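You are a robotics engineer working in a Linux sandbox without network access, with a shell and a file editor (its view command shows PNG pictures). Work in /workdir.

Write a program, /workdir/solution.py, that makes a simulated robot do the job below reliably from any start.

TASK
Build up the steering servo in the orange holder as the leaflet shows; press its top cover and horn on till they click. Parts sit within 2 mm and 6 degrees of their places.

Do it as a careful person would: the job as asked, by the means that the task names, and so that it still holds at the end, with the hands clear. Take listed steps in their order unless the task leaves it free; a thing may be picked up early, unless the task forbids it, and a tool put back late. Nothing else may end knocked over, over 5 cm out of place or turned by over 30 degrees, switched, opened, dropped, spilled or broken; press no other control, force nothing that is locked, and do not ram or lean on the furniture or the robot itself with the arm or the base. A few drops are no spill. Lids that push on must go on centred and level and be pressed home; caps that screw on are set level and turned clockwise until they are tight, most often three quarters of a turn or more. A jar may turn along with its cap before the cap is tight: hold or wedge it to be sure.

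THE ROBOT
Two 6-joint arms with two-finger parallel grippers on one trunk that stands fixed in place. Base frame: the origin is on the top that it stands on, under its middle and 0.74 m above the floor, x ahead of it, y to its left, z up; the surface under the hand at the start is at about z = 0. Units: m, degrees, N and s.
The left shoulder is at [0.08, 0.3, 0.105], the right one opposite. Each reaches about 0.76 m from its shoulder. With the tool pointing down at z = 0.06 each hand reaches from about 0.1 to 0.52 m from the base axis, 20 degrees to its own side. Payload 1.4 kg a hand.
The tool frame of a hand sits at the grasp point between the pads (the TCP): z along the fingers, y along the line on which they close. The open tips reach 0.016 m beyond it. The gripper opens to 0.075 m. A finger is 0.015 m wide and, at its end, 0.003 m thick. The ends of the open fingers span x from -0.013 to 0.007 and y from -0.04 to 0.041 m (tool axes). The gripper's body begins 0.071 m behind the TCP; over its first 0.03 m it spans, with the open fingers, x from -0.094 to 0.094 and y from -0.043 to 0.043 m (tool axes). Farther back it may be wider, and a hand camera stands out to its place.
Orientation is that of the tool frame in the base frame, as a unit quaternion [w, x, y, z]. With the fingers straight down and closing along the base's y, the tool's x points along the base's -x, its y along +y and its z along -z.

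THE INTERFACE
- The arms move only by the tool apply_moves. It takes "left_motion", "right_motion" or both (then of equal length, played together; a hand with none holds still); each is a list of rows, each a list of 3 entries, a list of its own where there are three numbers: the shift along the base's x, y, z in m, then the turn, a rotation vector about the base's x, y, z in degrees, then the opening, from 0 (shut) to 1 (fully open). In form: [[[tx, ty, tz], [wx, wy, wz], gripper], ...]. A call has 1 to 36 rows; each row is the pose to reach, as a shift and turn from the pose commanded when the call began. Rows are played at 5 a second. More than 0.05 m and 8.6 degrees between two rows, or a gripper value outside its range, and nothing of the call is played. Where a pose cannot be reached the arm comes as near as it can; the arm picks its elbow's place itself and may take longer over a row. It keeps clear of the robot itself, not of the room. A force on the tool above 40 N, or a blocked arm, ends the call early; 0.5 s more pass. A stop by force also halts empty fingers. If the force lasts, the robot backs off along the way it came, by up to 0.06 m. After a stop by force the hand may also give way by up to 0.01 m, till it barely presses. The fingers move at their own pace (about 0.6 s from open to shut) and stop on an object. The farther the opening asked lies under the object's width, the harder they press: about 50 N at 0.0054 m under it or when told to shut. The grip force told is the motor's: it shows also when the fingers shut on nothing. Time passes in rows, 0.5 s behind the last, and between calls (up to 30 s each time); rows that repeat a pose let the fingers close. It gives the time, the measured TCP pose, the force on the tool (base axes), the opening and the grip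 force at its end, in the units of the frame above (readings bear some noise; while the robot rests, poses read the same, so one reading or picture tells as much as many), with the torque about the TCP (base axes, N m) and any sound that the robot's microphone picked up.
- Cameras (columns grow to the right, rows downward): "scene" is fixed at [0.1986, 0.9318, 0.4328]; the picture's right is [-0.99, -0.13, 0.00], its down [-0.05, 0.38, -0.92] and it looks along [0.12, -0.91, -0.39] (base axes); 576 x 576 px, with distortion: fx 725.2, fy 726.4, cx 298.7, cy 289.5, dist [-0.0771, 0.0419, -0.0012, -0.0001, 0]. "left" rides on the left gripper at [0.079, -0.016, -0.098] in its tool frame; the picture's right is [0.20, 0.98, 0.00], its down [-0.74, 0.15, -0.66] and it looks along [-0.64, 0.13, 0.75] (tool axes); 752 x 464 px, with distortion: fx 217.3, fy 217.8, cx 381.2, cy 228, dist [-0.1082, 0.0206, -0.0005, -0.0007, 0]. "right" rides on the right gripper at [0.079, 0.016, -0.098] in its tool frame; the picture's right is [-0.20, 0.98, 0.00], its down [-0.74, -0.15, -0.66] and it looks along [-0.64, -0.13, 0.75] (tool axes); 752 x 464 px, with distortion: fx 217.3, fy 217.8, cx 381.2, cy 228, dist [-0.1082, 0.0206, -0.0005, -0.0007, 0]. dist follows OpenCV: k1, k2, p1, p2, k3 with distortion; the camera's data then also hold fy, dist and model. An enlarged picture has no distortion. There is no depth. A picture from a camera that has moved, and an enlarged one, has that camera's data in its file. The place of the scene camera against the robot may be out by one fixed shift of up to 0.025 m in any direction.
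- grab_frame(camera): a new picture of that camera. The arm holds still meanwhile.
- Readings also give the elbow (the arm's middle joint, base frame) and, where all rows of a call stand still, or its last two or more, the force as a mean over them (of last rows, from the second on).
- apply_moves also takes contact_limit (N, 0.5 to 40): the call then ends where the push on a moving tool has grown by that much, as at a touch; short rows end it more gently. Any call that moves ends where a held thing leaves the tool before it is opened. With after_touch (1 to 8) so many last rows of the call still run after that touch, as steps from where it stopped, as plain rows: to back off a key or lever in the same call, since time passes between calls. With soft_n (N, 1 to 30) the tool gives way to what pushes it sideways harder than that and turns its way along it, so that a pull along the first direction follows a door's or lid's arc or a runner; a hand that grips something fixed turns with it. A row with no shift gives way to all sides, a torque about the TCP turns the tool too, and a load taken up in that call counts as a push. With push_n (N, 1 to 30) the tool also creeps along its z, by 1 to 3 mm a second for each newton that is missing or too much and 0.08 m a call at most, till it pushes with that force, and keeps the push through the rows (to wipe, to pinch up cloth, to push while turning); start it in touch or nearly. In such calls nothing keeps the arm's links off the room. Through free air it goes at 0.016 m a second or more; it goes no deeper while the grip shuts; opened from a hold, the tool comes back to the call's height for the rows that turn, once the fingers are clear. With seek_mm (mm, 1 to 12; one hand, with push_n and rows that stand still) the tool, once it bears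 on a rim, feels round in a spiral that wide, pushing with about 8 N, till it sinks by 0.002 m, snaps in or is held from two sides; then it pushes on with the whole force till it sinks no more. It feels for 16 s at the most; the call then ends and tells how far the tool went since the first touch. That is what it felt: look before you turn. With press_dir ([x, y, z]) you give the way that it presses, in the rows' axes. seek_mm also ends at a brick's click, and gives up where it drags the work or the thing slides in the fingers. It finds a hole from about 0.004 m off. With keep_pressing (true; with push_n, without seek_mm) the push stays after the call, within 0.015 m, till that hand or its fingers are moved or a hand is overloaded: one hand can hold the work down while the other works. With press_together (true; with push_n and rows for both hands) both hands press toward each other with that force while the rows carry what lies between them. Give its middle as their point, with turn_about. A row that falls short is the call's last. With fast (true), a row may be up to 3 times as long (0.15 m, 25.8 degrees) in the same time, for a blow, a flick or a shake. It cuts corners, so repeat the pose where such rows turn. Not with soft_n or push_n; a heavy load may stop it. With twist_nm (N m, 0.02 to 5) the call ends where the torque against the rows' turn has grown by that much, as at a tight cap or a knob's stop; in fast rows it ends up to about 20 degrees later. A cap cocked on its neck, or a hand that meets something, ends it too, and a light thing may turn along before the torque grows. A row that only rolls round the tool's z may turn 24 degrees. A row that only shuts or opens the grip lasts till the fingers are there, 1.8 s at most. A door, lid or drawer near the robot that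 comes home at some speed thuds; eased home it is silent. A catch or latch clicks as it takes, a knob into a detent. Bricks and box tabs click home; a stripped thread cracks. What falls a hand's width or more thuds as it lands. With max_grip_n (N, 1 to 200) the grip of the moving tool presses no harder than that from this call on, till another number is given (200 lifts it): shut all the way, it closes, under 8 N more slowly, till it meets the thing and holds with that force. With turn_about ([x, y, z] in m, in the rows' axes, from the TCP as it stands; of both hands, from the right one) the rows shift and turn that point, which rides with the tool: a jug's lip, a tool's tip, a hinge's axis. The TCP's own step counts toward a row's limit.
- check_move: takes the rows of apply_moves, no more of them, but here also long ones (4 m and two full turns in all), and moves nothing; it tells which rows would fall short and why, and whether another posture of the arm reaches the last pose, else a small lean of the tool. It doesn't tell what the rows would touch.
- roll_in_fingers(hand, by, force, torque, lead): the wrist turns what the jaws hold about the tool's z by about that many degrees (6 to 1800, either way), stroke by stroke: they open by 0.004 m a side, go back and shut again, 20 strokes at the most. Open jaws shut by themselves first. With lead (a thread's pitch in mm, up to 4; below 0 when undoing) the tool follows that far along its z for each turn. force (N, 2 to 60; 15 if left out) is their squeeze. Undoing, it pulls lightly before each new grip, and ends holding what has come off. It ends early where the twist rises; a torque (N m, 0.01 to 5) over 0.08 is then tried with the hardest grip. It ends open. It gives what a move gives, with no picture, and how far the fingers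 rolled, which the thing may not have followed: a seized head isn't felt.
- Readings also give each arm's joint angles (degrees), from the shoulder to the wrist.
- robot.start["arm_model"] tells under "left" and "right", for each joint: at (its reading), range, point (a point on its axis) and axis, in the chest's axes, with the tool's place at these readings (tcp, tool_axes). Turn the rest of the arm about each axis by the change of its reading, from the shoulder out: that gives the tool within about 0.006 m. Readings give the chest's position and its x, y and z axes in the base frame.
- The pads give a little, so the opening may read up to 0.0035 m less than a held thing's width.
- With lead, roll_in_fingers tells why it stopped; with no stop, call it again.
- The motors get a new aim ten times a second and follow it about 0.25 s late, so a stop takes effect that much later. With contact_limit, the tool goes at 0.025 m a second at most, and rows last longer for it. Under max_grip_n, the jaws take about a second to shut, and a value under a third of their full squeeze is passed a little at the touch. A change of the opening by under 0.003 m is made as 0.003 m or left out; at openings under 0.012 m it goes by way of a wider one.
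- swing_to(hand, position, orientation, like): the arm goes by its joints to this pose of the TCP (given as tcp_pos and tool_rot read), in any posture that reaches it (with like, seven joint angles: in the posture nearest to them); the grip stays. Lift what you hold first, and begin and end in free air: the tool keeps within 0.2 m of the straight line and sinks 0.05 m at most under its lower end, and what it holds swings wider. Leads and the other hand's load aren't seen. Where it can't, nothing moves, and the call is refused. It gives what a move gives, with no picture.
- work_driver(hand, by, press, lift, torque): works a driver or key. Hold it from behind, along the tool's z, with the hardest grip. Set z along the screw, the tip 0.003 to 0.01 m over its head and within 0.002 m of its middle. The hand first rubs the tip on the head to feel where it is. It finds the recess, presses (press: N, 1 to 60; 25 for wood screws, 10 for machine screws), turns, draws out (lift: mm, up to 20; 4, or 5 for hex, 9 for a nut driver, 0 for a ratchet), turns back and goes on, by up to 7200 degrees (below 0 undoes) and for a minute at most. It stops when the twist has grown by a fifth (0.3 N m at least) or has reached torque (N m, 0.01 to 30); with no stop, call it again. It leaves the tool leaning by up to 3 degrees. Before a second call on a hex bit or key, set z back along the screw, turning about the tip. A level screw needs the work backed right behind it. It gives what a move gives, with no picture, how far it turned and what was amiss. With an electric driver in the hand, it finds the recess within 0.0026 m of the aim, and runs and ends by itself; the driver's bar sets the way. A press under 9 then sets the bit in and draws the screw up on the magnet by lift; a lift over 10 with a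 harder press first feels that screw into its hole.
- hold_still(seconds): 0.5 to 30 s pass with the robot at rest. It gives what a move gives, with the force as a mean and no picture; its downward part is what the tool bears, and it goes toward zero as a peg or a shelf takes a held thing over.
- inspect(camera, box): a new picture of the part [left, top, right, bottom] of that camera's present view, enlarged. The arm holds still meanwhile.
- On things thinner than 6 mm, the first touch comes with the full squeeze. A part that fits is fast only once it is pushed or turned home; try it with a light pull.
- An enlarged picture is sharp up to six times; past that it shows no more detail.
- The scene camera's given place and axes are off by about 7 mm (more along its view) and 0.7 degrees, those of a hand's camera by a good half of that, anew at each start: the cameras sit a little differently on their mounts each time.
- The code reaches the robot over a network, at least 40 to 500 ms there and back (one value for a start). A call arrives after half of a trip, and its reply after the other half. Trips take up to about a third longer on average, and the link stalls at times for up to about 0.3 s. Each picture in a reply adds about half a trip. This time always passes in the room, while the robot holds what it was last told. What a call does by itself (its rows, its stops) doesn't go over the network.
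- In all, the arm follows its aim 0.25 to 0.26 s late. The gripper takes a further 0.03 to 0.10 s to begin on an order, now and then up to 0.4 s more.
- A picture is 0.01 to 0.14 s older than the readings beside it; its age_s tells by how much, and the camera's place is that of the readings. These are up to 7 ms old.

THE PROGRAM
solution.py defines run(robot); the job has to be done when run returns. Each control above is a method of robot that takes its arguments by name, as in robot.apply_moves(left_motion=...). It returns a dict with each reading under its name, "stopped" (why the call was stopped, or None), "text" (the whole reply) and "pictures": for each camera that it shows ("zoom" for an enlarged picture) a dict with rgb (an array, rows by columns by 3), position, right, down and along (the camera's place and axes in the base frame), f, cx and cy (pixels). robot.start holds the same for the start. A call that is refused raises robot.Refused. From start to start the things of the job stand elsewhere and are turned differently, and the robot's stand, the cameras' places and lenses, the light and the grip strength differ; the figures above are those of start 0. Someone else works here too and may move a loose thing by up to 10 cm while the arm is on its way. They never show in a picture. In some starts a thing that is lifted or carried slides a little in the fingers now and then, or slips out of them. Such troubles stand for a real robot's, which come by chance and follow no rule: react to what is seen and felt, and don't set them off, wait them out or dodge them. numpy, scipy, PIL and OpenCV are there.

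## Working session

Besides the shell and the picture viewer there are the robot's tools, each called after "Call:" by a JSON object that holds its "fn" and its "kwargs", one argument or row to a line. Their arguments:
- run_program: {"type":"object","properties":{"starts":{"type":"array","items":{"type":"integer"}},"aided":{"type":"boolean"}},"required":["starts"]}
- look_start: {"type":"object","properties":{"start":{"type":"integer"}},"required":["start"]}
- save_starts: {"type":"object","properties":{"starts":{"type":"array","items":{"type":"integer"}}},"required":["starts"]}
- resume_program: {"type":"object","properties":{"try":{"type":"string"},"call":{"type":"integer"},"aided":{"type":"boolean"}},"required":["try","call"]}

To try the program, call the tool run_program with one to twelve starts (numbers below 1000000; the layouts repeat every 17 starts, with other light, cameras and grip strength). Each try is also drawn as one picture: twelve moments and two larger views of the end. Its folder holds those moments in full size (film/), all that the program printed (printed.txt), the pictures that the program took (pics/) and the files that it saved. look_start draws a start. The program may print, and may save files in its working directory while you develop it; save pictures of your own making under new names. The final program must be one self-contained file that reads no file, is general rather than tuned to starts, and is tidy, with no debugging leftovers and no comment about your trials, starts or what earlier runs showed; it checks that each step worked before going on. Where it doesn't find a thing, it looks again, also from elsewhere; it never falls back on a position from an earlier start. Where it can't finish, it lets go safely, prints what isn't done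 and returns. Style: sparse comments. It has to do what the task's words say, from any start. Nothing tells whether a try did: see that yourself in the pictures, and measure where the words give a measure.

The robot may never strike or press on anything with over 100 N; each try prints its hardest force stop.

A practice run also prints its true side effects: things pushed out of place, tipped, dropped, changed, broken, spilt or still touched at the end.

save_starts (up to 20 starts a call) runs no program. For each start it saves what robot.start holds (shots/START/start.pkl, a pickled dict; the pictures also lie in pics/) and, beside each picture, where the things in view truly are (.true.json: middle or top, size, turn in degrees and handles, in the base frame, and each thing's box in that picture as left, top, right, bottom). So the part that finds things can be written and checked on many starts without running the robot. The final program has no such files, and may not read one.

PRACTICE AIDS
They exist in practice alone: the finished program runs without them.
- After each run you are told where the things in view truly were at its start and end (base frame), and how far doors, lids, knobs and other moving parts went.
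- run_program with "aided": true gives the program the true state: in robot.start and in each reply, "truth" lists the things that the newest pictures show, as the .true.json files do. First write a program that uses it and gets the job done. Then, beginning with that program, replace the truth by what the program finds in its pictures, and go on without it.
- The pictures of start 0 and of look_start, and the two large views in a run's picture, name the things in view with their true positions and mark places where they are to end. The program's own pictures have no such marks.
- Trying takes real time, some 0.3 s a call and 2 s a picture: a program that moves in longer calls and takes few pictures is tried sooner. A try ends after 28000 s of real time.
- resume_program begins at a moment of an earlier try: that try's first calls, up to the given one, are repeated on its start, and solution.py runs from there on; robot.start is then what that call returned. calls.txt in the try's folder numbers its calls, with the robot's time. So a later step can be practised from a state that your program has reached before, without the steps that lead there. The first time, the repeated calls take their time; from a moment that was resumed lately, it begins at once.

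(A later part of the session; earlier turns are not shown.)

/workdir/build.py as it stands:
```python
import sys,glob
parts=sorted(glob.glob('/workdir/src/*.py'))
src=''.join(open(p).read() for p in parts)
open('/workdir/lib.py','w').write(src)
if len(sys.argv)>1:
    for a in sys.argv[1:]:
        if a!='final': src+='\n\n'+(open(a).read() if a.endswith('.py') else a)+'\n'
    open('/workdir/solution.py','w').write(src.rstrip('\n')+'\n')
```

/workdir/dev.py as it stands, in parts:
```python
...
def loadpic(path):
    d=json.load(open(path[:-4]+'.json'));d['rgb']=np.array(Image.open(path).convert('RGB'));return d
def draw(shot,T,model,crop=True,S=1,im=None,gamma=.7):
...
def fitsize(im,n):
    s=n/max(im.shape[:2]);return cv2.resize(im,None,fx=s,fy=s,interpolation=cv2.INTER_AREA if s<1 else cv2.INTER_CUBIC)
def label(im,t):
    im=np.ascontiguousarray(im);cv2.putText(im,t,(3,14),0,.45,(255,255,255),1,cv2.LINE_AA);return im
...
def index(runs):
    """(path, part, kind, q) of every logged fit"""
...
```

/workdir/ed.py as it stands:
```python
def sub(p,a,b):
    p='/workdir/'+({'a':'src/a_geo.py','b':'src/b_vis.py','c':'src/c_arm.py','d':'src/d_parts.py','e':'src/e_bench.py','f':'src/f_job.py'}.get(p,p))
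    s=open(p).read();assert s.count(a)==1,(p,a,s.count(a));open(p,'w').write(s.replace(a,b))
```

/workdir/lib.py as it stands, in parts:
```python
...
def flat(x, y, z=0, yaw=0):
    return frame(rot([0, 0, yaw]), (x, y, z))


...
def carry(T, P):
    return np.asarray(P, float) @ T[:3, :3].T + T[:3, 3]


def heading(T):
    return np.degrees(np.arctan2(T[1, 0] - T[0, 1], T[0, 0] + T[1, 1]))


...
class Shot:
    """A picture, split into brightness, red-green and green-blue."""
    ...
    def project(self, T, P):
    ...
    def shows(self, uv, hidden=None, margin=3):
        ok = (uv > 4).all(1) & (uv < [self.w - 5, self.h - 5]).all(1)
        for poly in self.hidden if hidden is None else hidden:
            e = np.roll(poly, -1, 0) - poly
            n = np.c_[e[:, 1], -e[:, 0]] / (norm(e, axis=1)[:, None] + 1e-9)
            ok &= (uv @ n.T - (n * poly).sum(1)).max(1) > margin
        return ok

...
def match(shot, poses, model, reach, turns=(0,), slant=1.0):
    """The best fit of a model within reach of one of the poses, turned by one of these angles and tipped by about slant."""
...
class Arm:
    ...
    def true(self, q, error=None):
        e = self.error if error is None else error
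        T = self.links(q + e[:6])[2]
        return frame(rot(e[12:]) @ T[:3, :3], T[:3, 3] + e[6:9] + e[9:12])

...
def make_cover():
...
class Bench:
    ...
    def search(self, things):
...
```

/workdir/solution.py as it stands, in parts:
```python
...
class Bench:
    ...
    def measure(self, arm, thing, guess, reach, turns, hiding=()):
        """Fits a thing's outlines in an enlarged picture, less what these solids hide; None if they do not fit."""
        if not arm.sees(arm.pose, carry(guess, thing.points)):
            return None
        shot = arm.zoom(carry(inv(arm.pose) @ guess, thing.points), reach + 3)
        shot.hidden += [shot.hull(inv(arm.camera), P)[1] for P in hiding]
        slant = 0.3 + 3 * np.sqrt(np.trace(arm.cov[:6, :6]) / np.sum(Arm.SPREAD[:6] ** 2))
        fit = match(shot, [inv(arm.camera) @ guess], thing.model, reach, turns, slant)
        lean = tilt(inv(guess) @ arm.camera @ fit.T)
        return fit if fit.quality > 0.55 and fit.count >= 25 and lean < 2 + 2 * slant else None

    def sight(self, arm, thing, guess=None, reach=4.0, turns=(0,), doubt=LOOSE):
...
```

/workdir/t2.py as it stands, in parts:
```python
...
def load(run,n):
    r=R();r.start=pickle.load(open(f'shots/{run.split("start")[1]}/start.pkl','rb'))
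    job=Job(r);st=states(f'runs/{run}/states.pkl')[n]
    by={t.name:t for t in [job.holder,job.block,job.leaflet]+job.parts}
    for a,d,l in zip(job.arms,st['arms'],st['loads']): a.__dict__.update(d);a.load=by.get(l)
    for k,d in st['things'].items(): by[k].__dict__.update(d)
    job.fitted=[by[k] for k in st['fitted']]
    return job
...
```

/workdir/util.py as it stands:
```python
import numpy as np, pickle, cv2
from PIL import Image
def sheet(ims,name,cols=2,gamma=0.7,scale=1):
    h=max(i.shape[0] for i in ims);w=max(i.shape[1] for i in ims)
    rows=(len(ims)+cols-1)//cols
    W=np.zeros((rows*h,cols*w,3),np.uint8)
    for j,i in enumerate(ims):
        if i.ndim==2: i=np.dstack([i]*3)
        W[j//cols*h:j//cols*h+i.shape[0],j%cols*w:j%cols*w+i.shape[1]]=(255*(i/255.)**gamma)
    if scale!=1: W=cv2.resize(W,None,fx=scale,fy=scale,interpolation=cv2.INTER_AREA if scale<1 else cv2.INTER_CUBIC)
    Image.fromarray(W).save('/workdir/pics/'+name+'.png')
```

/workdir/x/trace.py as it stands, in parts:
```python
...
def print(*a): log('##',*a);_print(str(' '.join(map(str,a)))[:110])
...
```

View /workdir/pics/a.png

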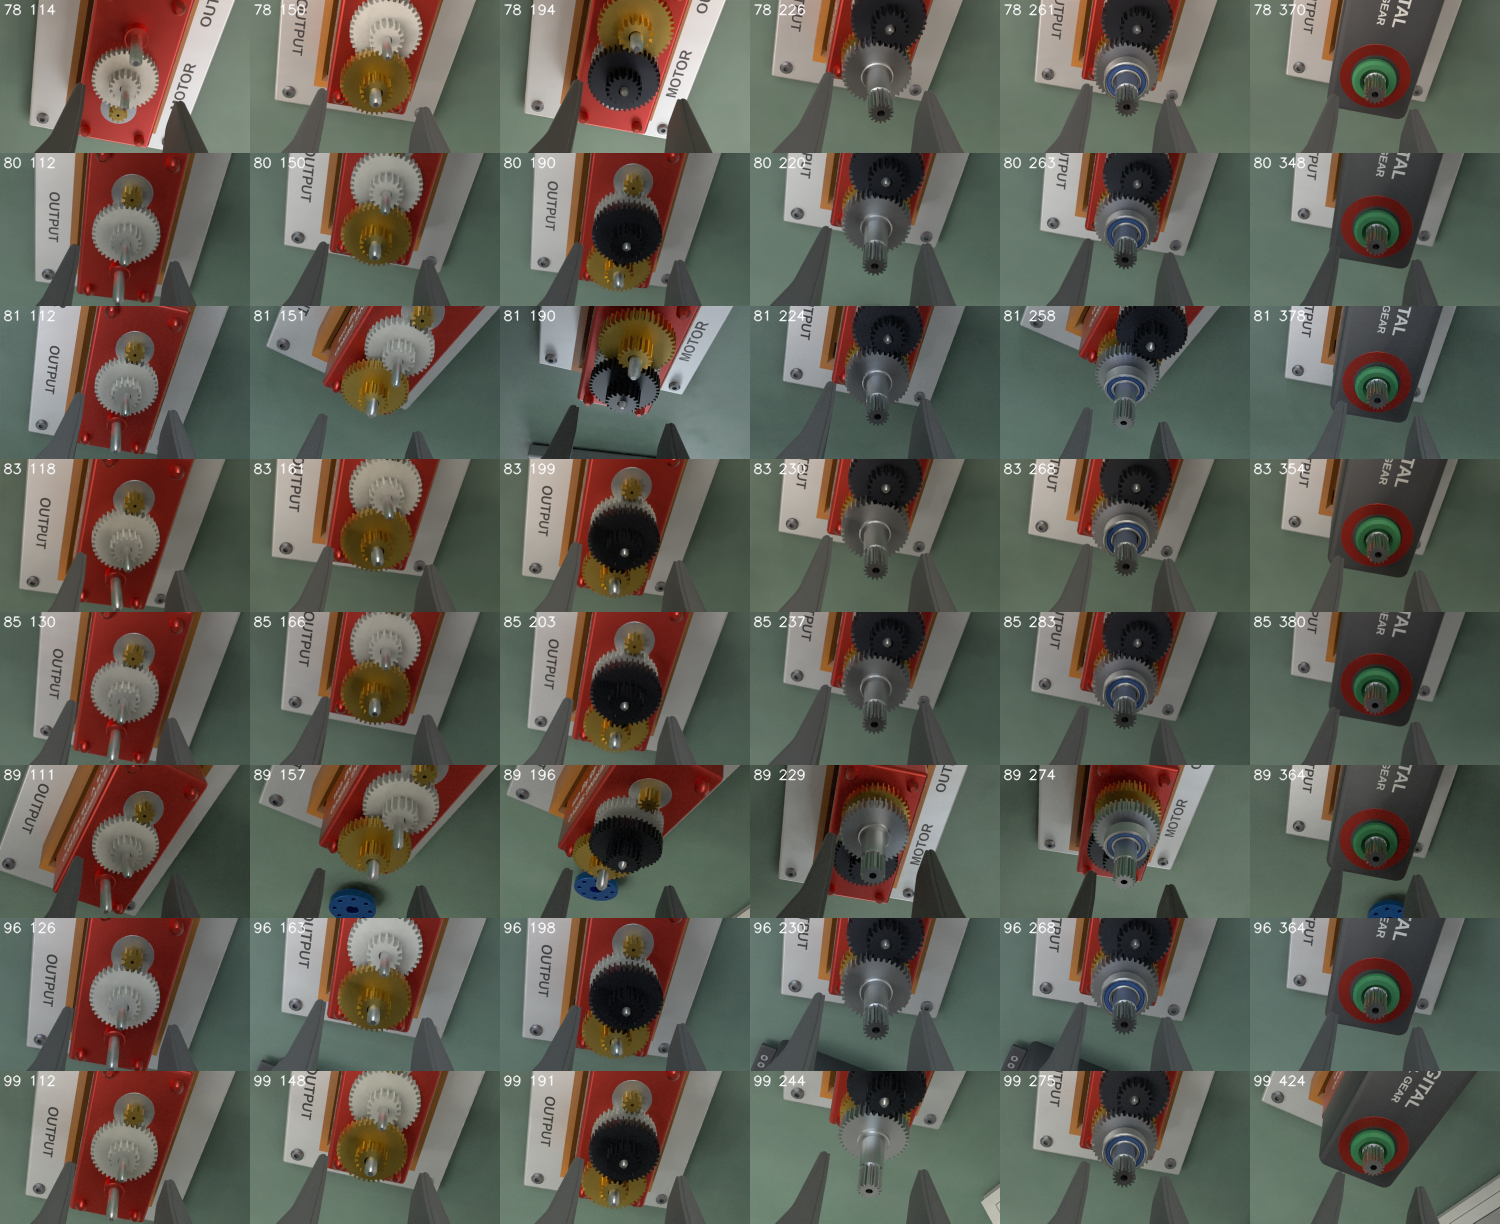

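View /workdir/pics/b.png

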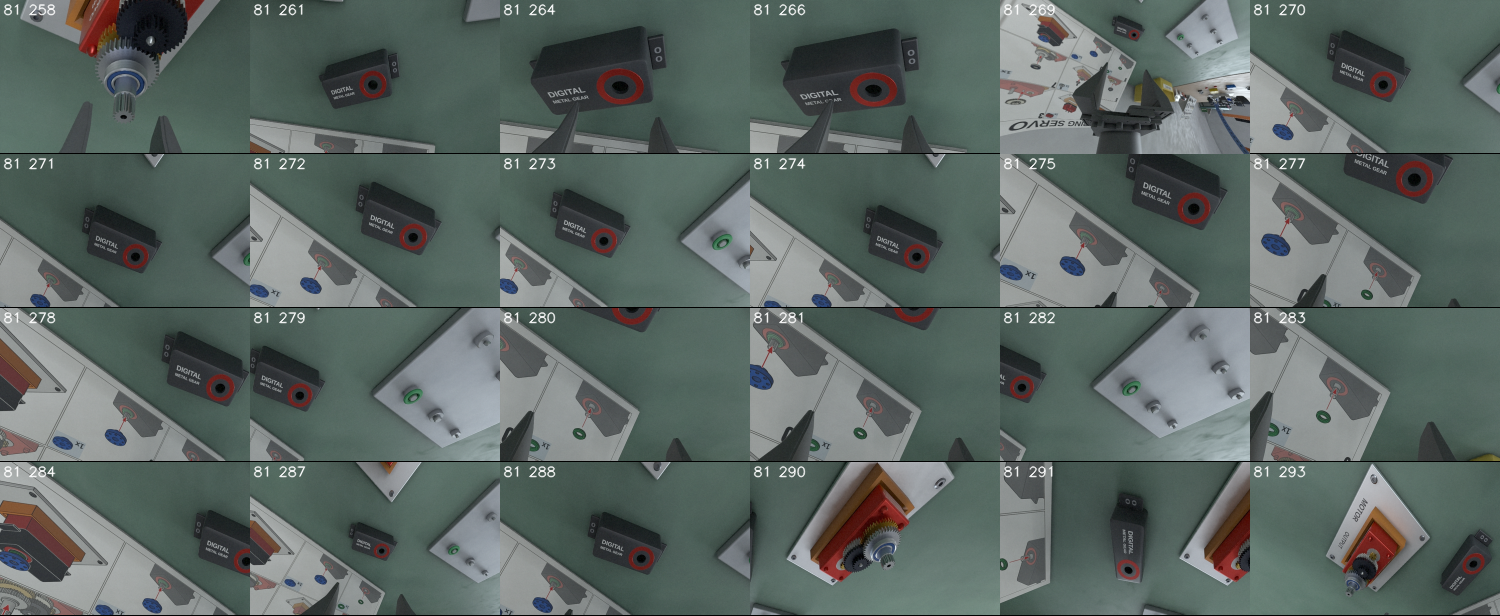

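```bash
cd /workdir && cat > cv.py <<'EOF'
from dev import *
cover=make_cover();ims=[]
fs=sorted(glob.glob('runs/045_start81/pics/0[0-4]*_zoom.png'))+['runs/045_start81/pics/%d_zoom.png'%k for k in (261,264,266)]
print([f[-12:-9] for f in fs])
for f in fs:
    s=Shot(loadpic(f));T=flat(509,156,0,63)
    uv=s.project(inv(s.told),carry(T,[(16,0,29)]))
    if not s.shows(uv).all() or s.f[0]<500: continue
    best=match(s,[inv(s.told)@T],cover.model,25,(-4,0,4),3)
    print(f[-12:-9],'true heading q %.2f n %d'%(best.quality,best.count),{k:round(float(v),2) for k,v in best.share.items()},'heading %.0f'%heading(s.told@best.T))
    out=[]
    for a in range(20,341,20):
        g=match(s,[best.T@flat(16,0,0,a)@flat(-16,0)],cover.model,4,(0,),1)
        out.append('%d:%.2f/%.2f'%(a,g.quality,g.share.get('body',0)))
    print('   ',*out)
    ims.append(label(fitsize(draw(s,best.T,cover.model,crop=False),370),f[-12:-9]))
sheet(ims,'a',4,1)
q=[]
for p,n,kind,qq in index(['038','041','044']):
    if n=='top cover':
        for l in open(p[:-8]+'log.txt'):
            if ' %s q='%p[-8:-4] in l and not l.startswith('  !'):
                m=re.search(r'body:([\d.]+)',l);q.append((kind,qq,float(m.group(1)) if m else -1));break
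for k in ('free','held'):
    v=np.array([x[1:] for x in q if x[0]==k and x[1]>.5]);print(k,len(v),'q',np.percentile(v[:,0],[0,2,10,50]),'body',np.percentile(v[:,1],[0,2,10,50]))
EOF
python3 cv.py
```

```text
['005', '008', '010', '011', '023', '024', '025', '027', '028', '032', '035', '037', '043', '044', '046', '048', '261', '264', '266']
024 true heading q 0.81 n 136 {'inner': 1.0, 'bore': 1.0, 'outer': 1.0, 'body': 0.65} heading 63
    20:0.52/0.14 40:0.54/0.15 60:0.53/0.12 80:0.60/0.19 100:0.58/0.17 120:0.62/0.23 140:0.58/0.17 160:0.56/0.19 180:0.65/0.36 200:0.52/0.12 220:0.55/0.19 240:0.53/0.11 260:0.57/0.17 280:0.59/0.24 300:0.58/0.19 320:0.54/0.15 340:0.56/0.19
027 true heading q 0.65 n 59 {'inner': 0.38, 'bore': 0.33, 'outer': 0.53, 'body': 0.83} heading 63
    20:0.35/0.27 40:0.39/0.29 60:0.37/0.26 80:0.32/0.12 100:0.40/0.30 120:0.29/0.04 140:0.34/0.15 160:0.46/0.40 180:0.52/0.59 200:0.31/0.12 220:0.36/0.19 240:0.35/0.18 260:0.40/0.27 280:0.38/0.28 300:0.33/0.16 320:0.36/0.26 340:0.36/0.23
044 true heading q 0.96 n 128 {'inner': 1.0, 'bore': 1.0, 'outer': 1.0, 'body': 0.92} heading 63
    20:0.64/0.19 40:0.68/0.22 60:0.66/0.15 80:0.75/0.33 100:0.71/0.21 120:0.69/0.18 140:0.71/0.20 160:0.77/0.23 180:0.74/0.32 200:0.63/0.20 220:0.58/0.18 240:0.51/0.09 260:0.55/0.17 280:0.60/0.24 300:0.59/0.20 320:0.59/0.18 340:0.67/0.21
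261 true heading q 0.98 n 189 {'inner': 1.0, 'bore': 0.89, 'outer': 1.0, 'body': 0.98} heading 63
    20:0.64/0.26 40:0.60/0.17 60:0.60/0.20 80:0.59/0.18 100:0.59/0.15 120:0.56/0.10 140:0.62/0.17 160:0.62/0.19 180:0.73/0.45 200:0.57/0.15 220:0.56/0.13 240:0.54/0.16 260:0.53/0.16 280:0.57/0.18 300:0.60/0.20 320:0.63/0.24 340:0.61/0.19
264 true heading q 0.97 n 318 {'inner': 0.98, 'bore': 0.96, 'outer': 1.0, 'body': 0.95} heading 63
    20:0.62/0.24 40:0.58/0.15 60:0.61/0.21 80:0.60/0.19 100:0.58/0.13 120:0.60/0.19 140:0.57/0.16 160:0.56/0.14 180:0.68/0.40 200:0.57/0.17 220:0.56/0.14 240:0.60/0.23 260:0.59/0.19 280:0.59/0.18 300:0.61/0.23 320:0.58/0.17 340:0.59/0.20
266 true heading q 0.93 n 306 {'inner': 1.0, 'bore': 0.96, 'outer': 0.97, 'body': 0.89} heading 63
    20:0.60/0.22 40:0.58/0.15 60:0.57/0.13 80:0.61/0.21 100:0.60/0.18 120:0.57/0.15 140:0.57/0.17 160:0.52/0.10 180:0.64/0.33 200:0.56/0.17 220:0.54/0.11 240:0.57/0.18 260:0.62/0.26 280:0.61/0.24 300:0.58/0.18 320:0.56/0.17 340:0.59/0.21
free 130 q [0.6  0.82 0.87 0.96] body [0.18 0.55 0.79 0.94]
held 52 q [0.67 0.71 0.75 0.85] body [0.37 0.4  0.6  0.69]
```

View /workdir/pics/a.png

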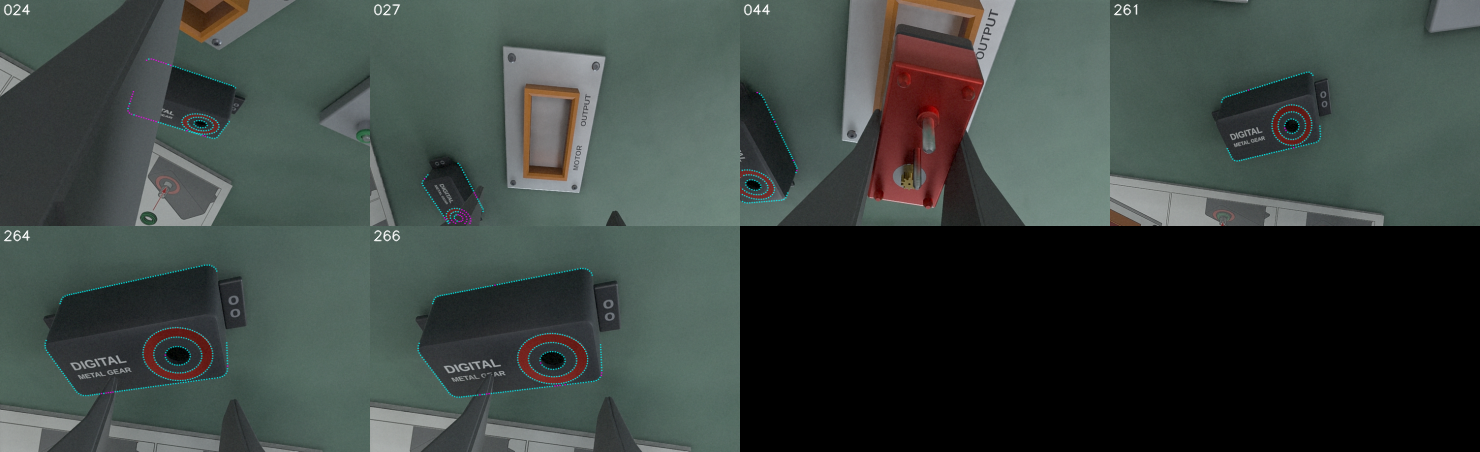

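```bash
cd /workdir && python3 - <<'EOF'
import glob,re,collections
import numpy as np
S=collections.defaultdict(list)
for d in sorted(glob.glob('runs/03[3-8]_start*')+glob.glob('runs/04[014]_start*')):
    try: L=open(d+'/log.txt').read().split('\n')
    except: continue
    for l in L:
        m=re.match(r'  [lr] (case|top cover|holder|horn|peg block) ok (\(.*\)) f(\d+) q=([\d.]+) n=(\d+) \[(.*)\]',l)
        if m:
            for k,v in re.findall(r'(\w+):([\d.]+)',m.group(6)): S[m.group(1),k].append(float(v))
            b=re.search(r'body:([\d.]+)',l)
            if m.group(1) in('case','top cover') and (not b or float(b.group(1))<.66): print(d[5:],l.strip()[:150])
for k,v in S.items(): print(k,len(v),np.percentile(v,[0,1,5,50]).round(2))
EOF
```

```text
033_start38 l top cover ok (175.2,-57.4,2.0 yaw -35.5 tilt 0.3) f004 q=0.67 n=204 [body:0.21 bore:1.00 inner:1.00 outer:1.00]
034_start40 l top cover ok (435.6,83.6,-0.3 yaw 50.2 tilt 0.1) f146 q=0.80 n=228 [body:0.63 bore:1.00 inner:1.00 outer:1.00]
034_start40 l top cover ok (435.6,83.5,0.1 yaw 50.2 tilt 0.1) f147 q=0.77 n=213 [body:0.56 bore:1.00 inner:1.00 outer:1.00]
034_start40 l top cover ok (435.4,83.7,-0.2 yaw 50.2 tilt 0.1) f148 q=0.80 n=220 [body:0.63 bore:1.00 inner:0.98 outer:1.00]
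038_start47 l top cover ok (529.7,159.5,-2.5 yaw 146.6 tilt 0.9) f004 q=0.80 n=90 [body:0.38 bore:1.00 inner:1.00 outer:1.00]
038_start47 l top cover ok (522.5,158.3,1.6 yaw 150.4 tilt 0.1) f094 q=0.62 n=126 [body:0.24 bore:0.89 inner:1.00 outer:1.00]
038_start47 l top cover ok (519.9,157.0,-0.0 yaw 149.1 tilt 0.1) f095 q=0.60 n=184 [body:0.18 bore:0.96 inner:1.00 outer:1.00]
('holder', 'frame') 4082 [0.39 0.62 0.8  1.  ]
('holder', 'plate') 4096 [0.69 0.87 0.93 1.  ]
('holder', 'rim') 4075 [0.14 0.3  0.53 0.88]
('holder', 'screws') 4096 [0.44 0.62 0.72 0.91]
('peg block', 'slab') 623 [0.84 0.91 0.95 0.99]
('case', 'body') 292 [0.72 0.86 0.9  1.  ]
('case', 'foot') 225 [0.   0.58 0.84 0.97]
('case', 'motor') 289 [0.36 0.68 0.91 1.  ]
('case', 'pins') 289 [0.   0.24 0.39 0.76]
('top cover', 'body') 208 [0.18 0.25 0.73 0.95]
('top cover', 'bore') 208 [0.53 0.56 0.63 0.94]
('top cover', 'inner') 208 [0.51 0.53 0.9  1.  ]
('top cover', 'outer') 208 [0.81 0.89 0.98 1.  ]
('horn', 'bore') 221 [0.4  0.69 0.75 0.94]
('horn', 'disc') 221 [0.74 0.78 0.83 0.95]
('horn', 'holes') 221 [0.43 0.66 0.74 0.91]
```

```bash
cd /workdir && python3 - <<'EOF'
from ed import sub
sub('e',"""        return fit if fit.quality > 0.55 and fit.count >= 25 and lean < 2 + 2 * slant else None
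""","""        whole = fit.share.get('body', 1) > 0.5  # the cover's ring alone fits at any heading
        return fit if whole and fit.quality > 0.55 and fit.count >= 25 and lean < 2 + 2 * slant else None
""")
EOF
python3 build.py final && python3 -c "import solution" && diff final_v2.py solution.py; cp solution.py final_v3.py; rm -rf src_v5; cp -r src src_v5
```

```text
1053c1053,1054
<         return fit if fit.quality > 0.55 and fit.count >= 25 and lean < 2 + 2 * slant else None
---
>         whole = fit.share.get('body', 1) > 0.5  # the cover's ring alone fits at any heading
>         return fit if whole and fit.quality > 0.55 and fit.count >= 25 and lean < 2 + 2 * slant else None
```

Call:
{"fn": "run_program", "kwargs": {
  "starts": [90,91,92,93,94,98,101,104,115,132]
}}

```text
start 90: the program ran to its end; ended at 454 s after 381 calls; force stops 0; side effects: none; picture: runs/046_start90/film.png
truly, at the start (base frame, m): servo case middle [0.271, 0.162, 0.03], turned -113.0 degrees; servo gear middle [0.487, 0.25, 0.024], turned -132.0 degrees; servo gear middle [0.557, 0.327, 0.025], turned -132.0 degrees; servo gear middle [0.595, 0.292, 0.025], turned -132.0 degrees; output gear middle [0.522, 0.289, 0.034], turned -132.0 degrees; ball bearing middle [0.56, 0.254, 0.023], turned -132.0 degrees; dust seal middle [0.525, 0.215, 0.022], turned -132.0 degrees; servo top cover middle [0.171, -0.094, 0.015], turned 84.0 degrees; servo horn middle [0.275, 0.046, 0.006], turned 101.0 degrees; notebook middle [0.262, -0.368, 0.007], turned -143.0 degrees; peg block middle [0.541, 0.271, 0.013], turned -132.0 degrees; leaflet middle [0.465, -0.055, 0.133], turned -132.0 degrees
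truly, at the end (base frame, m): servo case middle [0.389, 0.17, 0.036], turned -135.0 degrees; servo gear middle [0.39, 0.171, 0.048], turned 145.0 degrees; servo gear middle [0.378, 0.158, 0.053], turned -90.0 degrees; servo gear middle [0.39, 0.171, 0.058], turned 109.0 degrees; output gear middle [0.378, 0.158, 0.071], turned -9.0 degrees; ball bearing middle [0.378, 0.158, 0.067], turned 115.0 degrees; dust seal middle [0.378, 0.158, 0.075], turned 71.0 degrees; servo top cover middle [0.389, 0.17, 0.059], turned -135.0 degrees; servo horn middle [0.378, 0.158, 0.082], turned -45.0 degrees; notebook middle [0.262, -0.368, 0.007], turned -143.0 degrees; peg block middle [0.541, 0.271, 0.013], turned -132.0 degrees; leaflet middle [0.465, -0.055, 0.133], turned -132.0 degrees
The servo is built.

start 91: the program ran to its end; ended at 563 s after 345 calls; force stops 0; side effects: none; picture: runs/046_start91/film.png
truly, at the start (base frame, m): servo case middle [0.129, -0.008, 0.03], turned -47.0 degrees; servo gear middle [0.523, 0.288, 0.024], turned -99.0 degrees; servo gear middle [0.539, 0.391, 0.025], turned -99.0 degrees; servo gear middle [0.591, 0.383, 0.025], turned -99.0 degrees; output gear middle [0.531, 0.34, 0.034], turned -99.0 degrees; ball bearing middle [0.583, 0.332, 0.023], turned -99.0 degrees; dust seal middle [0.575, 0.28, 0.022], turned -99.0 degrees; servo top cover middle [0.418, 0.073, 0.015], turned 28.0 degrees; servo horn middle [0.273, -0.001, 0.006], turned 103.0 degrees; notebook middle [0.262, -0.368, 0.007], turned -143.0 degrees; leaflet middle [0.501, -0.047, 0.133], turned -134.0 degrees
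truly, at the end (base frame, m): servo case middle [0.389, 0.17, 0.036], turned -135.0 degrees; servo gear middle [0.39, 0.17, 0.048], turned -144.0 degrees; servo gear middle [0.378, 0.159, 0.053], turned -49.0 degrees; servo gear middle [0.39, 0.17, 0.058], turned -61.0 degrees; output gear middle [0.378, 0.158, 0.071], turned 18.0 degrees; ball bearing middle [0.378, 0.159, 0.067], turned -57.0 degrees; dust seal middle [0.378, 0.158, 0.075], turned -81.0 degrees; servo top cover middle [0.389, 0.17, 0.059], turned -134.0 degrees; servo horn middle [0.378, 0.158, 0.082], turned -1.0 degrees; notebook middle [0.262, -0.368, 0.007], turned -143.0 degrees; peg block middle [0.557, 0.336, 0.013], turned -99.0 degrees; leaflet middle [0.501, -0.047, 0.133], turned -134.0 degrees
The servo is built.

start 92: the program ran to its end; ended at 582 s after 488 calls; force stops 0; side effects: none; picture: runs/046_start92/film.png
truly, at the start (base frame, m): servo case middle [0.125, 0.073, 0.03], turned -23.0 degrees; servo gear middle [0.417, 0.356, 0.024], turned -155.0 degrees; servo gear middle [0.511, 0.4, 0.025], turned -155.0 degrees; servo gear middle [0.534, 0.353, 0.025], turned -155.0 degrees; output gear middle [0.464, 0.378, 0.034], turned -155.0 degrees; ball bearing middle [0.486, 0.331, 0.023], turned -155.0 degrees; dust seal middle [0.439, 0.309, 0.022], turned -155.0 degrees; servo top cover middle [0.285, 0.264, 0.015], turned 10.0 degrees; servo horn middle [0.283, 0.143, 0.006], turned -164.0 degrees; peg block middle [0.475, 0.355, 0.013], turned -155.0 degrees; notebook middle [0.226, -0.403, 0.007], turned -143.0 degrees; leaflet middle [0.5, 0.014, 0.133], turned -117.0 degrees
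truly, at the end (base frame, m): servo case middle [0.354, 0.134, 0.036], turned -135.0 degrees; servo gear middle [0.354, 0.135, 0.048], turned 129.0 degrees; servo gear middle [0.343, 0.122, 0.053], turned 62.0 degrees; servo gear middle [0.354, 0.135, 0.058], turned -127.0 degrees; output gear middle [0.342, 0.123, 0.071], turned 21.0 degrees; ball bearing middle [0.342, 0.123, 0.067], turned -35.0 degrees; dust seal middle [0.342, 0.122, 0.075], turned 71.0 degrees; servo top cover middle [0.354, 0.134, 0.059], turned -135.0 degrees; servo horn middle [0.342, 0.123, 0.082], turned 136.0 degrees; notebook middle [0.226, -0.403, 0.007], turned -143.0 degrees; peg block middle [0.475, 0.355, 0.013], turned -155.0 degrees; leaflet middle [0.5, 0.014, 0.133], turned -117.0 degrees
the top cover is not where it was
The servo is built.

start 93: the program ran to its end; ended at 456 s after 341 calls; force stops 0; side effects: none; picture: runs/046_start93/film.png
truly, at the start (base frame, m): servo case middle [0.208, -0.164, 0.03], turned -57.0 degrees; servo gear middle [0.29, 0.295, 0.024], turned -116.0 degrees; servo gear middle [0.335, 0.389, 0.025], turned -116.0 degrees; servo gear middle [0.382, 0.366, 0.025], turned -116.0 degrees; output gear middle [0.312, 0.342, 0.034], turned -116.0 degrees; ball bearing middle [0.359, 0.319, 0.023], turned -116.0 degrees; dust seal middle [0.336, 0.272, 0.022], turned -116.0 degrees; servo top cover middle [0.199, 0.052, 0.015], turned -50.0 degrees; servo horn middle [0.122, -0.047, 0.006], turned -65.0 degrees; peg block middle [0.336, 0.33, 0.013], turned -116.0 degrees; leaflet middle [0.548, 0.182, 0.133], turned -95.0 degrees; notebook middle [0.595, -0.325, 0.007], turned -98.0 degrees; parts bin middle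 [0.605, 0.615, 0.063], turned -86.0 degrees
truly, at the end (base frame, m): servo case middle [0.305, 0.145, 0.036], turned -90.0 degrees; servo gear middle [0.305, 0.146, 0.048], turned 157.0 degrees; servo gear middle [0.306, 0.129, 0.053], turned 105.0 degrees; output gear middle [0.305, 0.129, 0.071], turned 129.0 degrees; dust seal middle [0.305, 0.129, 0.075], turned -180.0 degrees; servo top cover middle [0.305, 0.145, 0.059], turned -90.0 degrees; servo horn middle [0.305, 0.129, 0.082], turned -91.0 degrees; peg block middle [0.336, 0.33, 0.013], turned -116.0 degrees; leaflet middle [0.548, 0.182, 0.133], turned -95.0 degrees; notebook middle [0.595, -0.325, 0.007], turned -98.0 degrees
The servo is built.

start 94: the program ran to its end; ended at 504 s after 362 calls; force stops 0; side effects: none; picture: runs/046_start94/film.png
truly, at the start (base frame, m): servo case middle [0.201, 0.176, 0.03], turned -179.0 degrees; servo gear middle [0.502, 0.33, 0.024], turned -154.0 degrees; servo gear middle [0.596, 0.375, 0.025], turned -154.0 degrees; servo gear middle [0.618, 0.328, 0.025], turned -154.0 degrees; output gear middle [0.549, 0.352, 0.034], turned -154.0 degrees; ball bearing middle [0.571, 0.305, 0.023], turned -154.0 degrees; dust seal middle [0.525, 0.283, 0.022], turned -154.0 degrees; servo top cover middle [0.254, -0.1, 0.015], turned 72.0 degrees; servo horn middle [0.35, 0.073, 0.006], turned 66.0 degrees; notebook middle [0.262, -0.368, 0.007], turned -143.0 degrees; leaflet middle [0.635, 0.088, 0.133], turned -132.0 degrees
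truly, at the end (base frame, m): servo case middle [0.39, 0.17, 0.036], turned -135.0 degrees; servo gear middle [0.379, 0.158, 0.053], turned -117.0 degrees; servo gear middle [0.39, 0.17, 0.058], turned -129.0 degrees; output gear middle [0.378, 0.158, 0.071], turned 79.0 degrees; ball bearing middle [0.379, 0.158, 0.067], turned -110.0 degrees; dust seal middle [0.378, 0.158, 0.075], turned -32.0 degrees; servo top cover middle [0.39, 0.17, 0.059], turned -135.0 degrees; servo horn middle [0.378, 0.158, 0.082], turned 45.0 degrees; notebook middle [0.262, -0.368, 0.007], turned -143.0 degrees; peg block middle [0.56, 0.329, 0.013], turned -154.0 degrees
the peg block is not where it was
The servo is built.

start 98: the program ran to its end; ended at 596 s after 374 calls; force stops 0; side effects: none; picture: runs/046_start98/film.png
truly, at the start (base frame, m): servo case middle [0.176, 0.18, 0.03], turned -169.0 degrees; servo gear middle [0.488, 0.318, 0.024], turned -125.0 degrees; servo gear middle [0.547, 0.404, 0.025], turned -125.0 degrees; servo gear middle [0.59, 0.374, 0.025], turned -125.0 degrees; output gear middle [0.517, 0.361, 0.034], turned -125.0 degrees; ball bearing middle [0.56, 0.331, 0.023], turned -125.0 degrees; dust seal middle [0.53, 0.289, 0.022], turned -125.0 degrees; servo top cover middle [0.509, 0.156, 0.015], turned 63.0 degrees; servo horn middle [0.199, -0.004, 0.006], turned -51.0 degrees; notebook middle [0.262, -0.368, 0.007], turned -143.0 degrees; leaflet middle [0.555, -0.034, 0.133], turned -141.0 degrees
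truly, at the end (base frame, m): servo case middle [0.389, 0.17, 0.036], turned -135.0 degrees; servo gear middle [0.39, 0.17, 0.048], turned 113.0 degrees; servo gear middle [0.378, 0.158, 0.053], turned 103.0 degrees; servo gear middle [0.39, 0.17, 0.058], turned 93.0 degrees; output gear middle [0.378, 0.158, 0.071], turned 3.0 degrees; ball bearing middle [0.378, 0.158, 0.067], turned 114.0 degrees; dust seal middle [0.378, 0.158, 0.075], turned 11.0 degrees; servo top cover middle [0.389, 0.17, 0.059], turned -135.0 degrees; servo horn middle [0.378, 0.158, 0.082], turned -90.0 degrees; notebook middle [0.262, -0.368, 0.007], turned -143.0 degrees; peg block middle [0.539, 0.346, 0.013], turned -125.0 degrees; leaflet middle [0.555, -0.034, 0.133], turned -141.0 degrees
The servo is built.

start 101: the program ran to its end; ended at 39 s after 27 calls; force stops 0; side effects: none; picture: runs/046_start101/film.png
truly, at the start (base frame, m): servo case middle [0.203, 0.141, 0.03], turned 75.0 degrees; servo gear middle [0.331, 0.178, 0.024], turned -127.0 degrees; servo gear middle [0.394, 0.261, 0.025], turned -127.0 degrees; servo gear middle [0.435, 0.229, 0.025], turned -127.0 degrees; output gear middle [0.362, 0.219, 0.034], turned -127.0 degrees; ball bearing middle [0.404, 0.188, 0.023], turned -127.0 degrees; dust seal middle [0.372, 0.147, 0.022], turned -127.0 degrees; servo top cover middle [0.153, -0.072, 0.015], turned -144.0 degrees; servo horn middle [0.274, -0.25, 0.006], turned 157.0 degrees; peg block middle [0.383, 0.204, 0.013], turned -127.0 degrees; leaflet middle [0.472, -0.025, 0.133], turned -143.0 degrees; notebook middle [0.12, -0.509, 0.007], turned -143.0 degrees; parts bin middle [0.792, 0.148, 0.063], turned -131.0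 degrees
truly, at the end (base frame, m): servo case middle [0.203, 0.141, 0.03], turned 75.0 degrees; servo gear middle [0.331, 0.178, 0.024], turned -127.0 degrees; servo gear middle [0.394, 0.261, 0.025], turned -127.0 degrees; servo gear middle [0.435, 0.229, 0.025], turned -127.0 degrees; output gear middle [0.362, 0.219, 0.034], turned -127.0 degrees; ball bearing middle [0.404, 0.188, 0.023], turned -127.0 degrees; dust seal middle [0.372, 0.147, 0.022], turned -127.0 degrees; servo top cover middle [0.153, -0.072, 0.015], turned -144.0 degrees; servo horn middle [0.274, -0.25, 0.006], turned 157.0 degrees; notebook middle [0.12, -0.509, 0.007], turned -143.0 degrees; peg block middle [0.383, 0.204, 0.013], turned -127.0 degrees; leaflet middle [0.472, -0.025, 0.133], turned -143.0 degrees
stopped in row 4 (right hand): the arm was blocked (forearm on something outside); the commanded pose is now the measured one
stopped in row 5 (right hand): the arm was blocked; the commanded pose is now the measured one
stopped in row 5 (right hand): the arm was blocked (forearm on something outside); the commanded pose is now the measured one
stopped in row 4 (right hand): the arm was blocked (forearm on something outside); the commanded pose is now the measured one
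stopped in row 5 (right hand): the arm was blocked; the commanded pose is now the measured one
stopped in row 4 (right hand): the arm was blocked (forearm on something outside); the commanded pose is now the measured one
stopped in row 4 (right hand): the arm was blocked (forearm on something outside); the commanded pose is now the measured one
stopped in row 4 (right hand): the arm was blocked; the commanded pose is now the measured one
stopped in row 4 (right hand): the arm was blocked; the commanded pose is now the measured one
stopped in row 4 (right hand): the arm was blocked; the commanded pose is now the measured one
stopped in row 3 (right hand): the arm was blocked (forearm on something outside); the commanded pose is now the measured one
stopped in row 3 (right hand): the arm was blocked; the commanded pose is now the measured one
Not done: case, white gear, brass gear, black gear, output gear, ball bearing, top cover, dust seal, horn

start 104: the program ran to its end; ended at 591 s after 352 calls; force stops 0; side effects: none; picture: runs/046_start104/film.png
truly, at the start (base frame, m): servo case middle [0.416, -0.355, 0.03], turned -92.0 degrees; servo gear middle [0.13, -0.004, 0.024], turned -125.0 degrees; servo gear middle [0.19, 0.081, 0.025], turned -125.0 degrees; servo gear middle [0.233, 0.051, 0.025], turned -125.0 degrees; output gear middle [0.16, 0.039, 0.034], turned -125.0 degrees; ball bearing middle [0.202, 0.008, 0.023], turned -125.0 degrees; dust seal middle [0.172, -0.034, 0.022], turned -125.0 degrees; servo top cover middle [0.26, -0.313, 0.015], turned 149.0 degrees; servo horn middle [0.331, -0.232, 0.006], turned -75.0 degrees; parts bin middle [0.605, 0.315, 0.063], turned -86.0 degrees; leaflet middle [0.579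, -0.127, 0.133], turned -81.0 degrees; peg block middle [0.181, 0.024, 0.013], turned -125.0 degrees; thumb nut middle [0.32, 0.665, 0.006], turned -90.0 degrees; notebook middle [0.595, -0.625, 0.007], turned -98.0 degrees; thumb nut middle [0.27, 0.665, 0.006], turned -90.0 degrees; white body shell middle [0.605, 0.671, 0.043], turned 90.0 degrees
truly, at the end (base frame, m): servo case middle [0.305, -0.155, 0.036], turned -90.0 degrees; output gear middle [0.305, -0.171, 0.071], turned 28.0 degrees; dust seal middle [0.305, -0.171, 0.075], turned 83.0 degrees; servo top cover middle [0.305, -0.155, 0.059], turned -90.0 degrees; servo horn middle [0.305, -0.171, 0.082], turned -45.0 degrees; thumb nut middle [0.27, 0.665, 0.006], turned -90.0 degrees; peg block middle [0.181, 0.024, 0.013], turned -125.0 degrees; finned controller middle [0.205, 0.695, 0.011], turned -90.0 degrees; motor heat sink middle [0.12, 0.695, 0.025], turned -90.0 degrees; parts bin middle [0.605, 0.315, 0.063], turned -86.0 degrees; leaflet middle [0.579, -0.127, 0.133], turned -81.0 degrees
The servo is built.

start 115: the program ran to its end; ended at 616 s after 414 calls; force stops 0; side effects: none; picture: runs/046_start115/film.png
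truly, at the start (base frame, m): servo case middle [0.176, 0.18, 0.03], turned -169.0 degrees; servo gear middle [0.488, 0.318, 0.024], turned -125.0 degrees; servo gear middle [0.547, 0.404, 0.025], turned -125.0 degrees; servo gear middle [0.59, 0.374, 0.025], turned -125.0 degrees; output gear middle [0.517, 0.361, 0.034], turned -125.0 degrees; ball bearing middle [0.56, 0.331, 0.023], turned -125.0 degrees; dust seal middle [0.53, 0.289, 0.022], turned -125.0 degrees; servo top cover middle [0.509, 0.156, 0.015], turned 63.0 degrees; servo horn middle [0.199, -0.004, 0.006], turned -51.0 degrees; notebook middle [0.262, -0.368, 0.007], turned -143.0 degrees; leaflet middle [0.555, -0.034, 0.133], turned -141.0 degrees
truly, at the end (base frame, m): servo case middle [0.39, 0.17, 0.036], turned -135.0 degrees; servo gear middle [0.39, 0.17, 0.048], turned 113.0 degrees; servo gear middle [0.378, 0.158, 0.053], turned 73.0 degrees; servo gear middle [0.39, 0.17, 0.058], turned 78.0 degrees; output gear middle [0.378, 0.158, 0.071], turned 18.0 degrees; ball bearing middle [0.378, 0.158, 0.067], turned 111.0 degrees; dust seal middle [0.378, 0.158, 0.075], turned 13.0 degrees; servo top cover middle [0.39, 0.17, 0.059], turned -135.0 degrees; servo horn middle [0.378, 0.158, 0.082], turned -135.0 degrees; notebook middle [0.262, -0.368, 0.007], turned -143.0 degrees; peg block middle [0.539, 0.346, 0.013], turned -125.0 degrees; leaflet middle [0.555, -0.034, 0.133], turned -141.0 degrees
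the case is not where it was
The servo is built.

start 132: the program ran to its end; ended at 469 s after 411 calls; force stops 0; side effects: none; picture: runs/046_start132/film.png
truly, at the start (base frame, m): servo case middle [0.176, 0.18, 0.03], turned -169.0 degrees; servo gear middle [0.488, 0.318, 0.024], turned -125.0 degrees; servo gear middle [0.547, 0.404, 0.025], turned -125.0 degrees; servo gear middle [0.59, 0.374, 0.025], turned -125.0 degrees; output gear middle [0.517, 0.361, 0.034], turned -125.0 degrees; ball bearing middle [0.56, 0.331, 0.023], turned -125.0 degrees; dust seal middle [0.53, 0.289, 0.022], turned -125.0 degrees; servo top cover middle [0.509, 0.156, 0.015], turned 63.0 degrees; servo horn middle [0.199, -0.004, 0.006], turned -51.0 degrees; notebook middle [0.262, -0.368, 0.007], turned -143.0 degrees; leaflet middle [0.555, -0.034, 0.133], turned -141.0 degrees
truly, at the end (base frame, m): servo case middle [0.389, 0.169, 0.036], turned -135.0 degrees; servo gear middle [0.389, 0.17, 0.048], turned 113.0 degrees; servo gear middle [0.378, 0.158, 0.053], turned 66.0 degrees; servo gear middle [0.39, 0.17, 0.058], turned 77.0 degrees; output gear middle [0.377, 0.158, 0.071], turned 4.0 degrees; ball bearing middle [0.377, 0.158, 0.067], turned 113.0 degrees; dust seal middle [0.377, 0.158, 0.075], turned 13.0 degrees; servo top cover middle [0.389, 0.169, 0.059], turned -135.0 degrees; servo horn middle [0.377, 0.158, 0.082], turned -90.0 degrees; notebook middle [0.262, -0.368, 0.007], turned -143.0 degrees; peg block middle [0.539, 0.346, 0.013], turned -125.0 degrees; leaflet middle [0.555, -0.034, 0.133], turned -141.0 degrees
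The servo is built.
```

View /workdir/runs/046_start101/film.png

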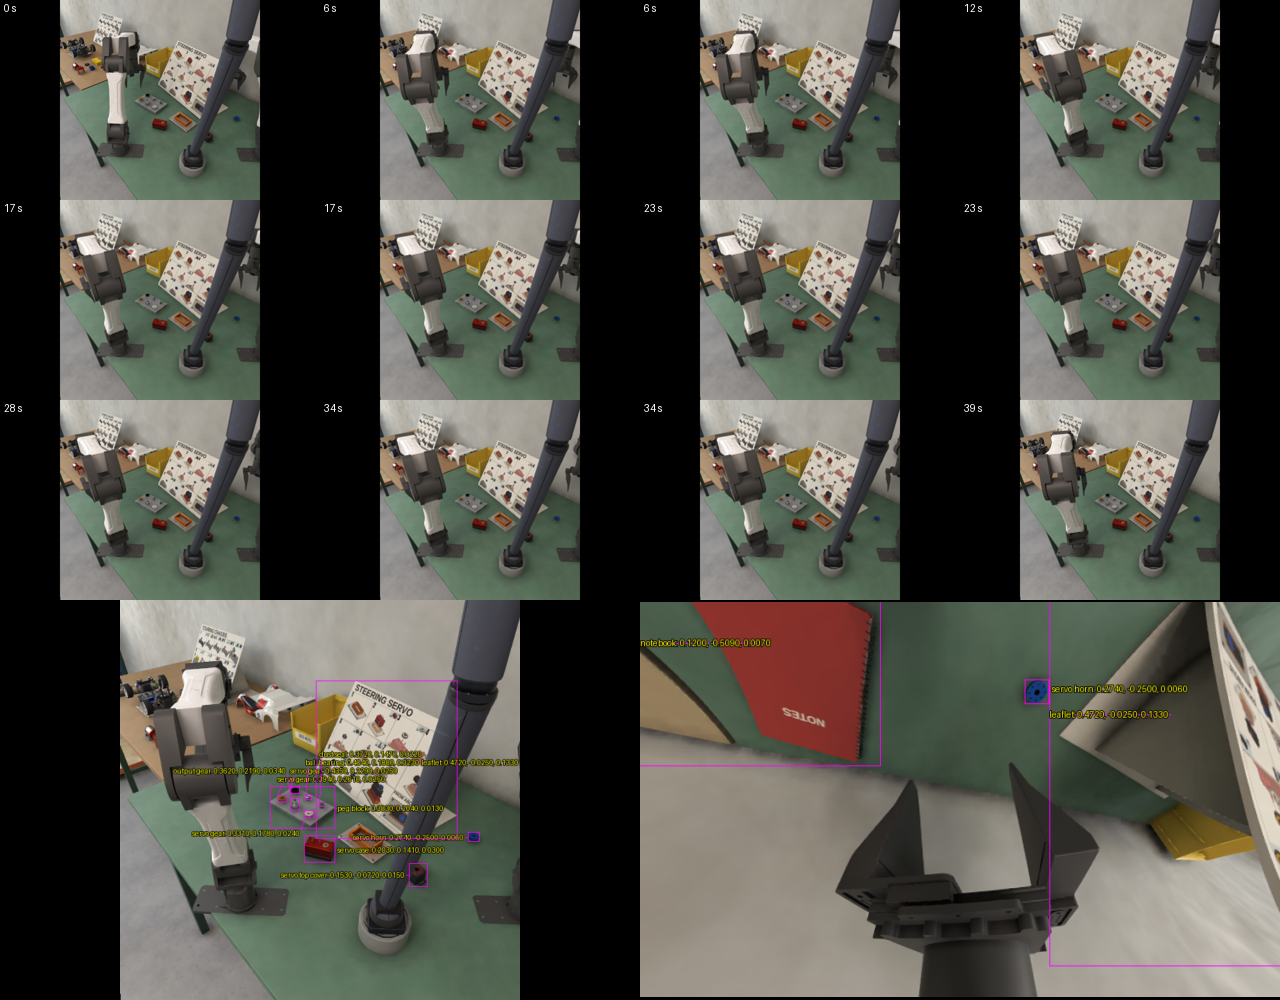

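Call:
{"fn": "save_starts", "kwargs": {
  "starts": [101,84,67,33]
}}

```text
shots/101: start.pkl, pics/000_scene.true.json, pics/000_right.true.json, pics/000_left.true.json
shots/84: start.pkl, pics/000_scene.true.json, pics/000_right.true.json, pics/000_left.true.json
shots/67: start.pkl, pics/000_scene.true.json, pics/000_right.true.json, pics/000_left.true.json
shots/33: start.pkl, pics/000_scene.true.json, pics/000_right.true.json, pics/000_left.true.json
```

```bash
cd /workdir && cat runs/046_start101/calls.txt | cut -c1-120 | head -8; ls runs/046_start101/pics
```

```text
1 2.9 s apply_moves
2 4.3 s apply_moves
3 5.8 s apply_moves
4 7.3 s apply_moves
5 8.8 s apply_moves
6 10.3 s apply_moves
7 11.8 s apply_moves
8 13.1 s apply_moves
000_left.json
000_left.png
000_right.json
000_right.png
000_scene.json
000_scene.png
```

```bash
cd /workdir && cat > s0.py <<'EOF'
from dev import *
import os
for s in sorted(int(d.split('/')[1]) for d in glob.glob('shots/*') if os.path.exists(d+'/start.pkl')):
    st=pickle.load(open(f'shots/{s}/start.pkl','rb'));lf=None
    for c in ('scene','left','right'):
        j=json.load(open(f'shots/{s}/pics/000_{c}.true.json'));j=j if isinstance(j,list) else j.get('things',j)
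        for t in j:
            if 'leaflet' in str(t.get('name')): lf=t
    if s==0: print(lf)
    print(s,s%17,'L',np.round(np.array(st['left_tcp_pos'])*1e3).astype(int),'R',np.round(np.array(st['right_tcp_pos'])*1e3).astype(int),[v for k,v in (lf or {}).items() if k.startswith(('middle','turn'))])
ims=[label(fitsize(np.array(Image.open(f'shots/{s}/pics/000_{c}.png').convert('RGB')),500),f'{s} {c}') for s in (101,45) for c in ('scene','right','left')]
sheet(ims,'a',3,1)
EOF
python3 s0.py
```

```text
{'name': 'leaflet', 'centre': [0.562, 0.001, 0.133], 'size': [0.42, 0.193, 0.265], 'yaw': -126.0, 'tilt': 0, 'foot_top_z': [0.0, 0.265], 'box': [440, 169, 891, 593]}
0 0 L [398 297 110] R [ 306 -298  126] []
1 1 L [398 297 113] R [ 310 -298  184] []
2 2 L [396 297 114] R [ 398 -297  121] []
3 3 L [398 297 124] R [ 305 -298  127] []
4 4 L [395 297 115] R [ 388 -220  121] []
5 5 L [398 297 125] R [ 306 -300  126] []
6 6 L [204 622 117] R [ 308 -297  124] []
7 7 L [396 297 119] R [ 306 -297  126] []
8 8 L [398 297 102] R [ 398 -297  120] []
9 9 L [188 628 113] R [ 388 -221  122] []
10 10 L [396 297 113] R [ 389 -220  120] []
11 11 L [397 297 119] R [ 306 -297  126] []
12 12 L [397 296 108] R [ 309 -297  181] []
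13 13 L [188 628 118] R [ 307 -297  126] []
14 14 L [396 297 121] R [ 390 -221  127] []
15 15 L [398 297 112] R [ 308 -297  182] []
16 16 L [398 297 113] R [ 388 -221  121] []
27 10 L [396 297 113] R [ 388 -220  120] []
33 16 L [399 297 113] R [ 389 -220  121] []
34 0 L [398 297 111] R [ 306 -298  126] []
35 1 L [398 297 113] R [ 310 -298  184] []
36 2 L [396 297 114] R [ 398 -297  121] []
37 3 L [398 297 123] R [ 305 -298  127] []
38 4 L [396 297 115] R [ 388 -220  121] []
39 5 L [398 297 125] R [ 306 -300  125] []
40 6 L [204 622 118] R [ 308 -297  125] []
41 7 L [396 297 119] R [ 306 -297  126] []
42 8 L [398 297 102] R [ 398 -297  120] []
45 11 L [397 297 118] R [ 306 -297  126] []
49 15 L [398 297 112] R [ 308 -298  182] []
50 16 L [398 297 113] R [ 388 -221  123] []
67 16 L [398 297 113] R [ 388 -221  121] []
84 16 L [399 296 113] R [ 388 -221  120] []
101 16 L [398 297 113] R [ 388 -221  121] []
```

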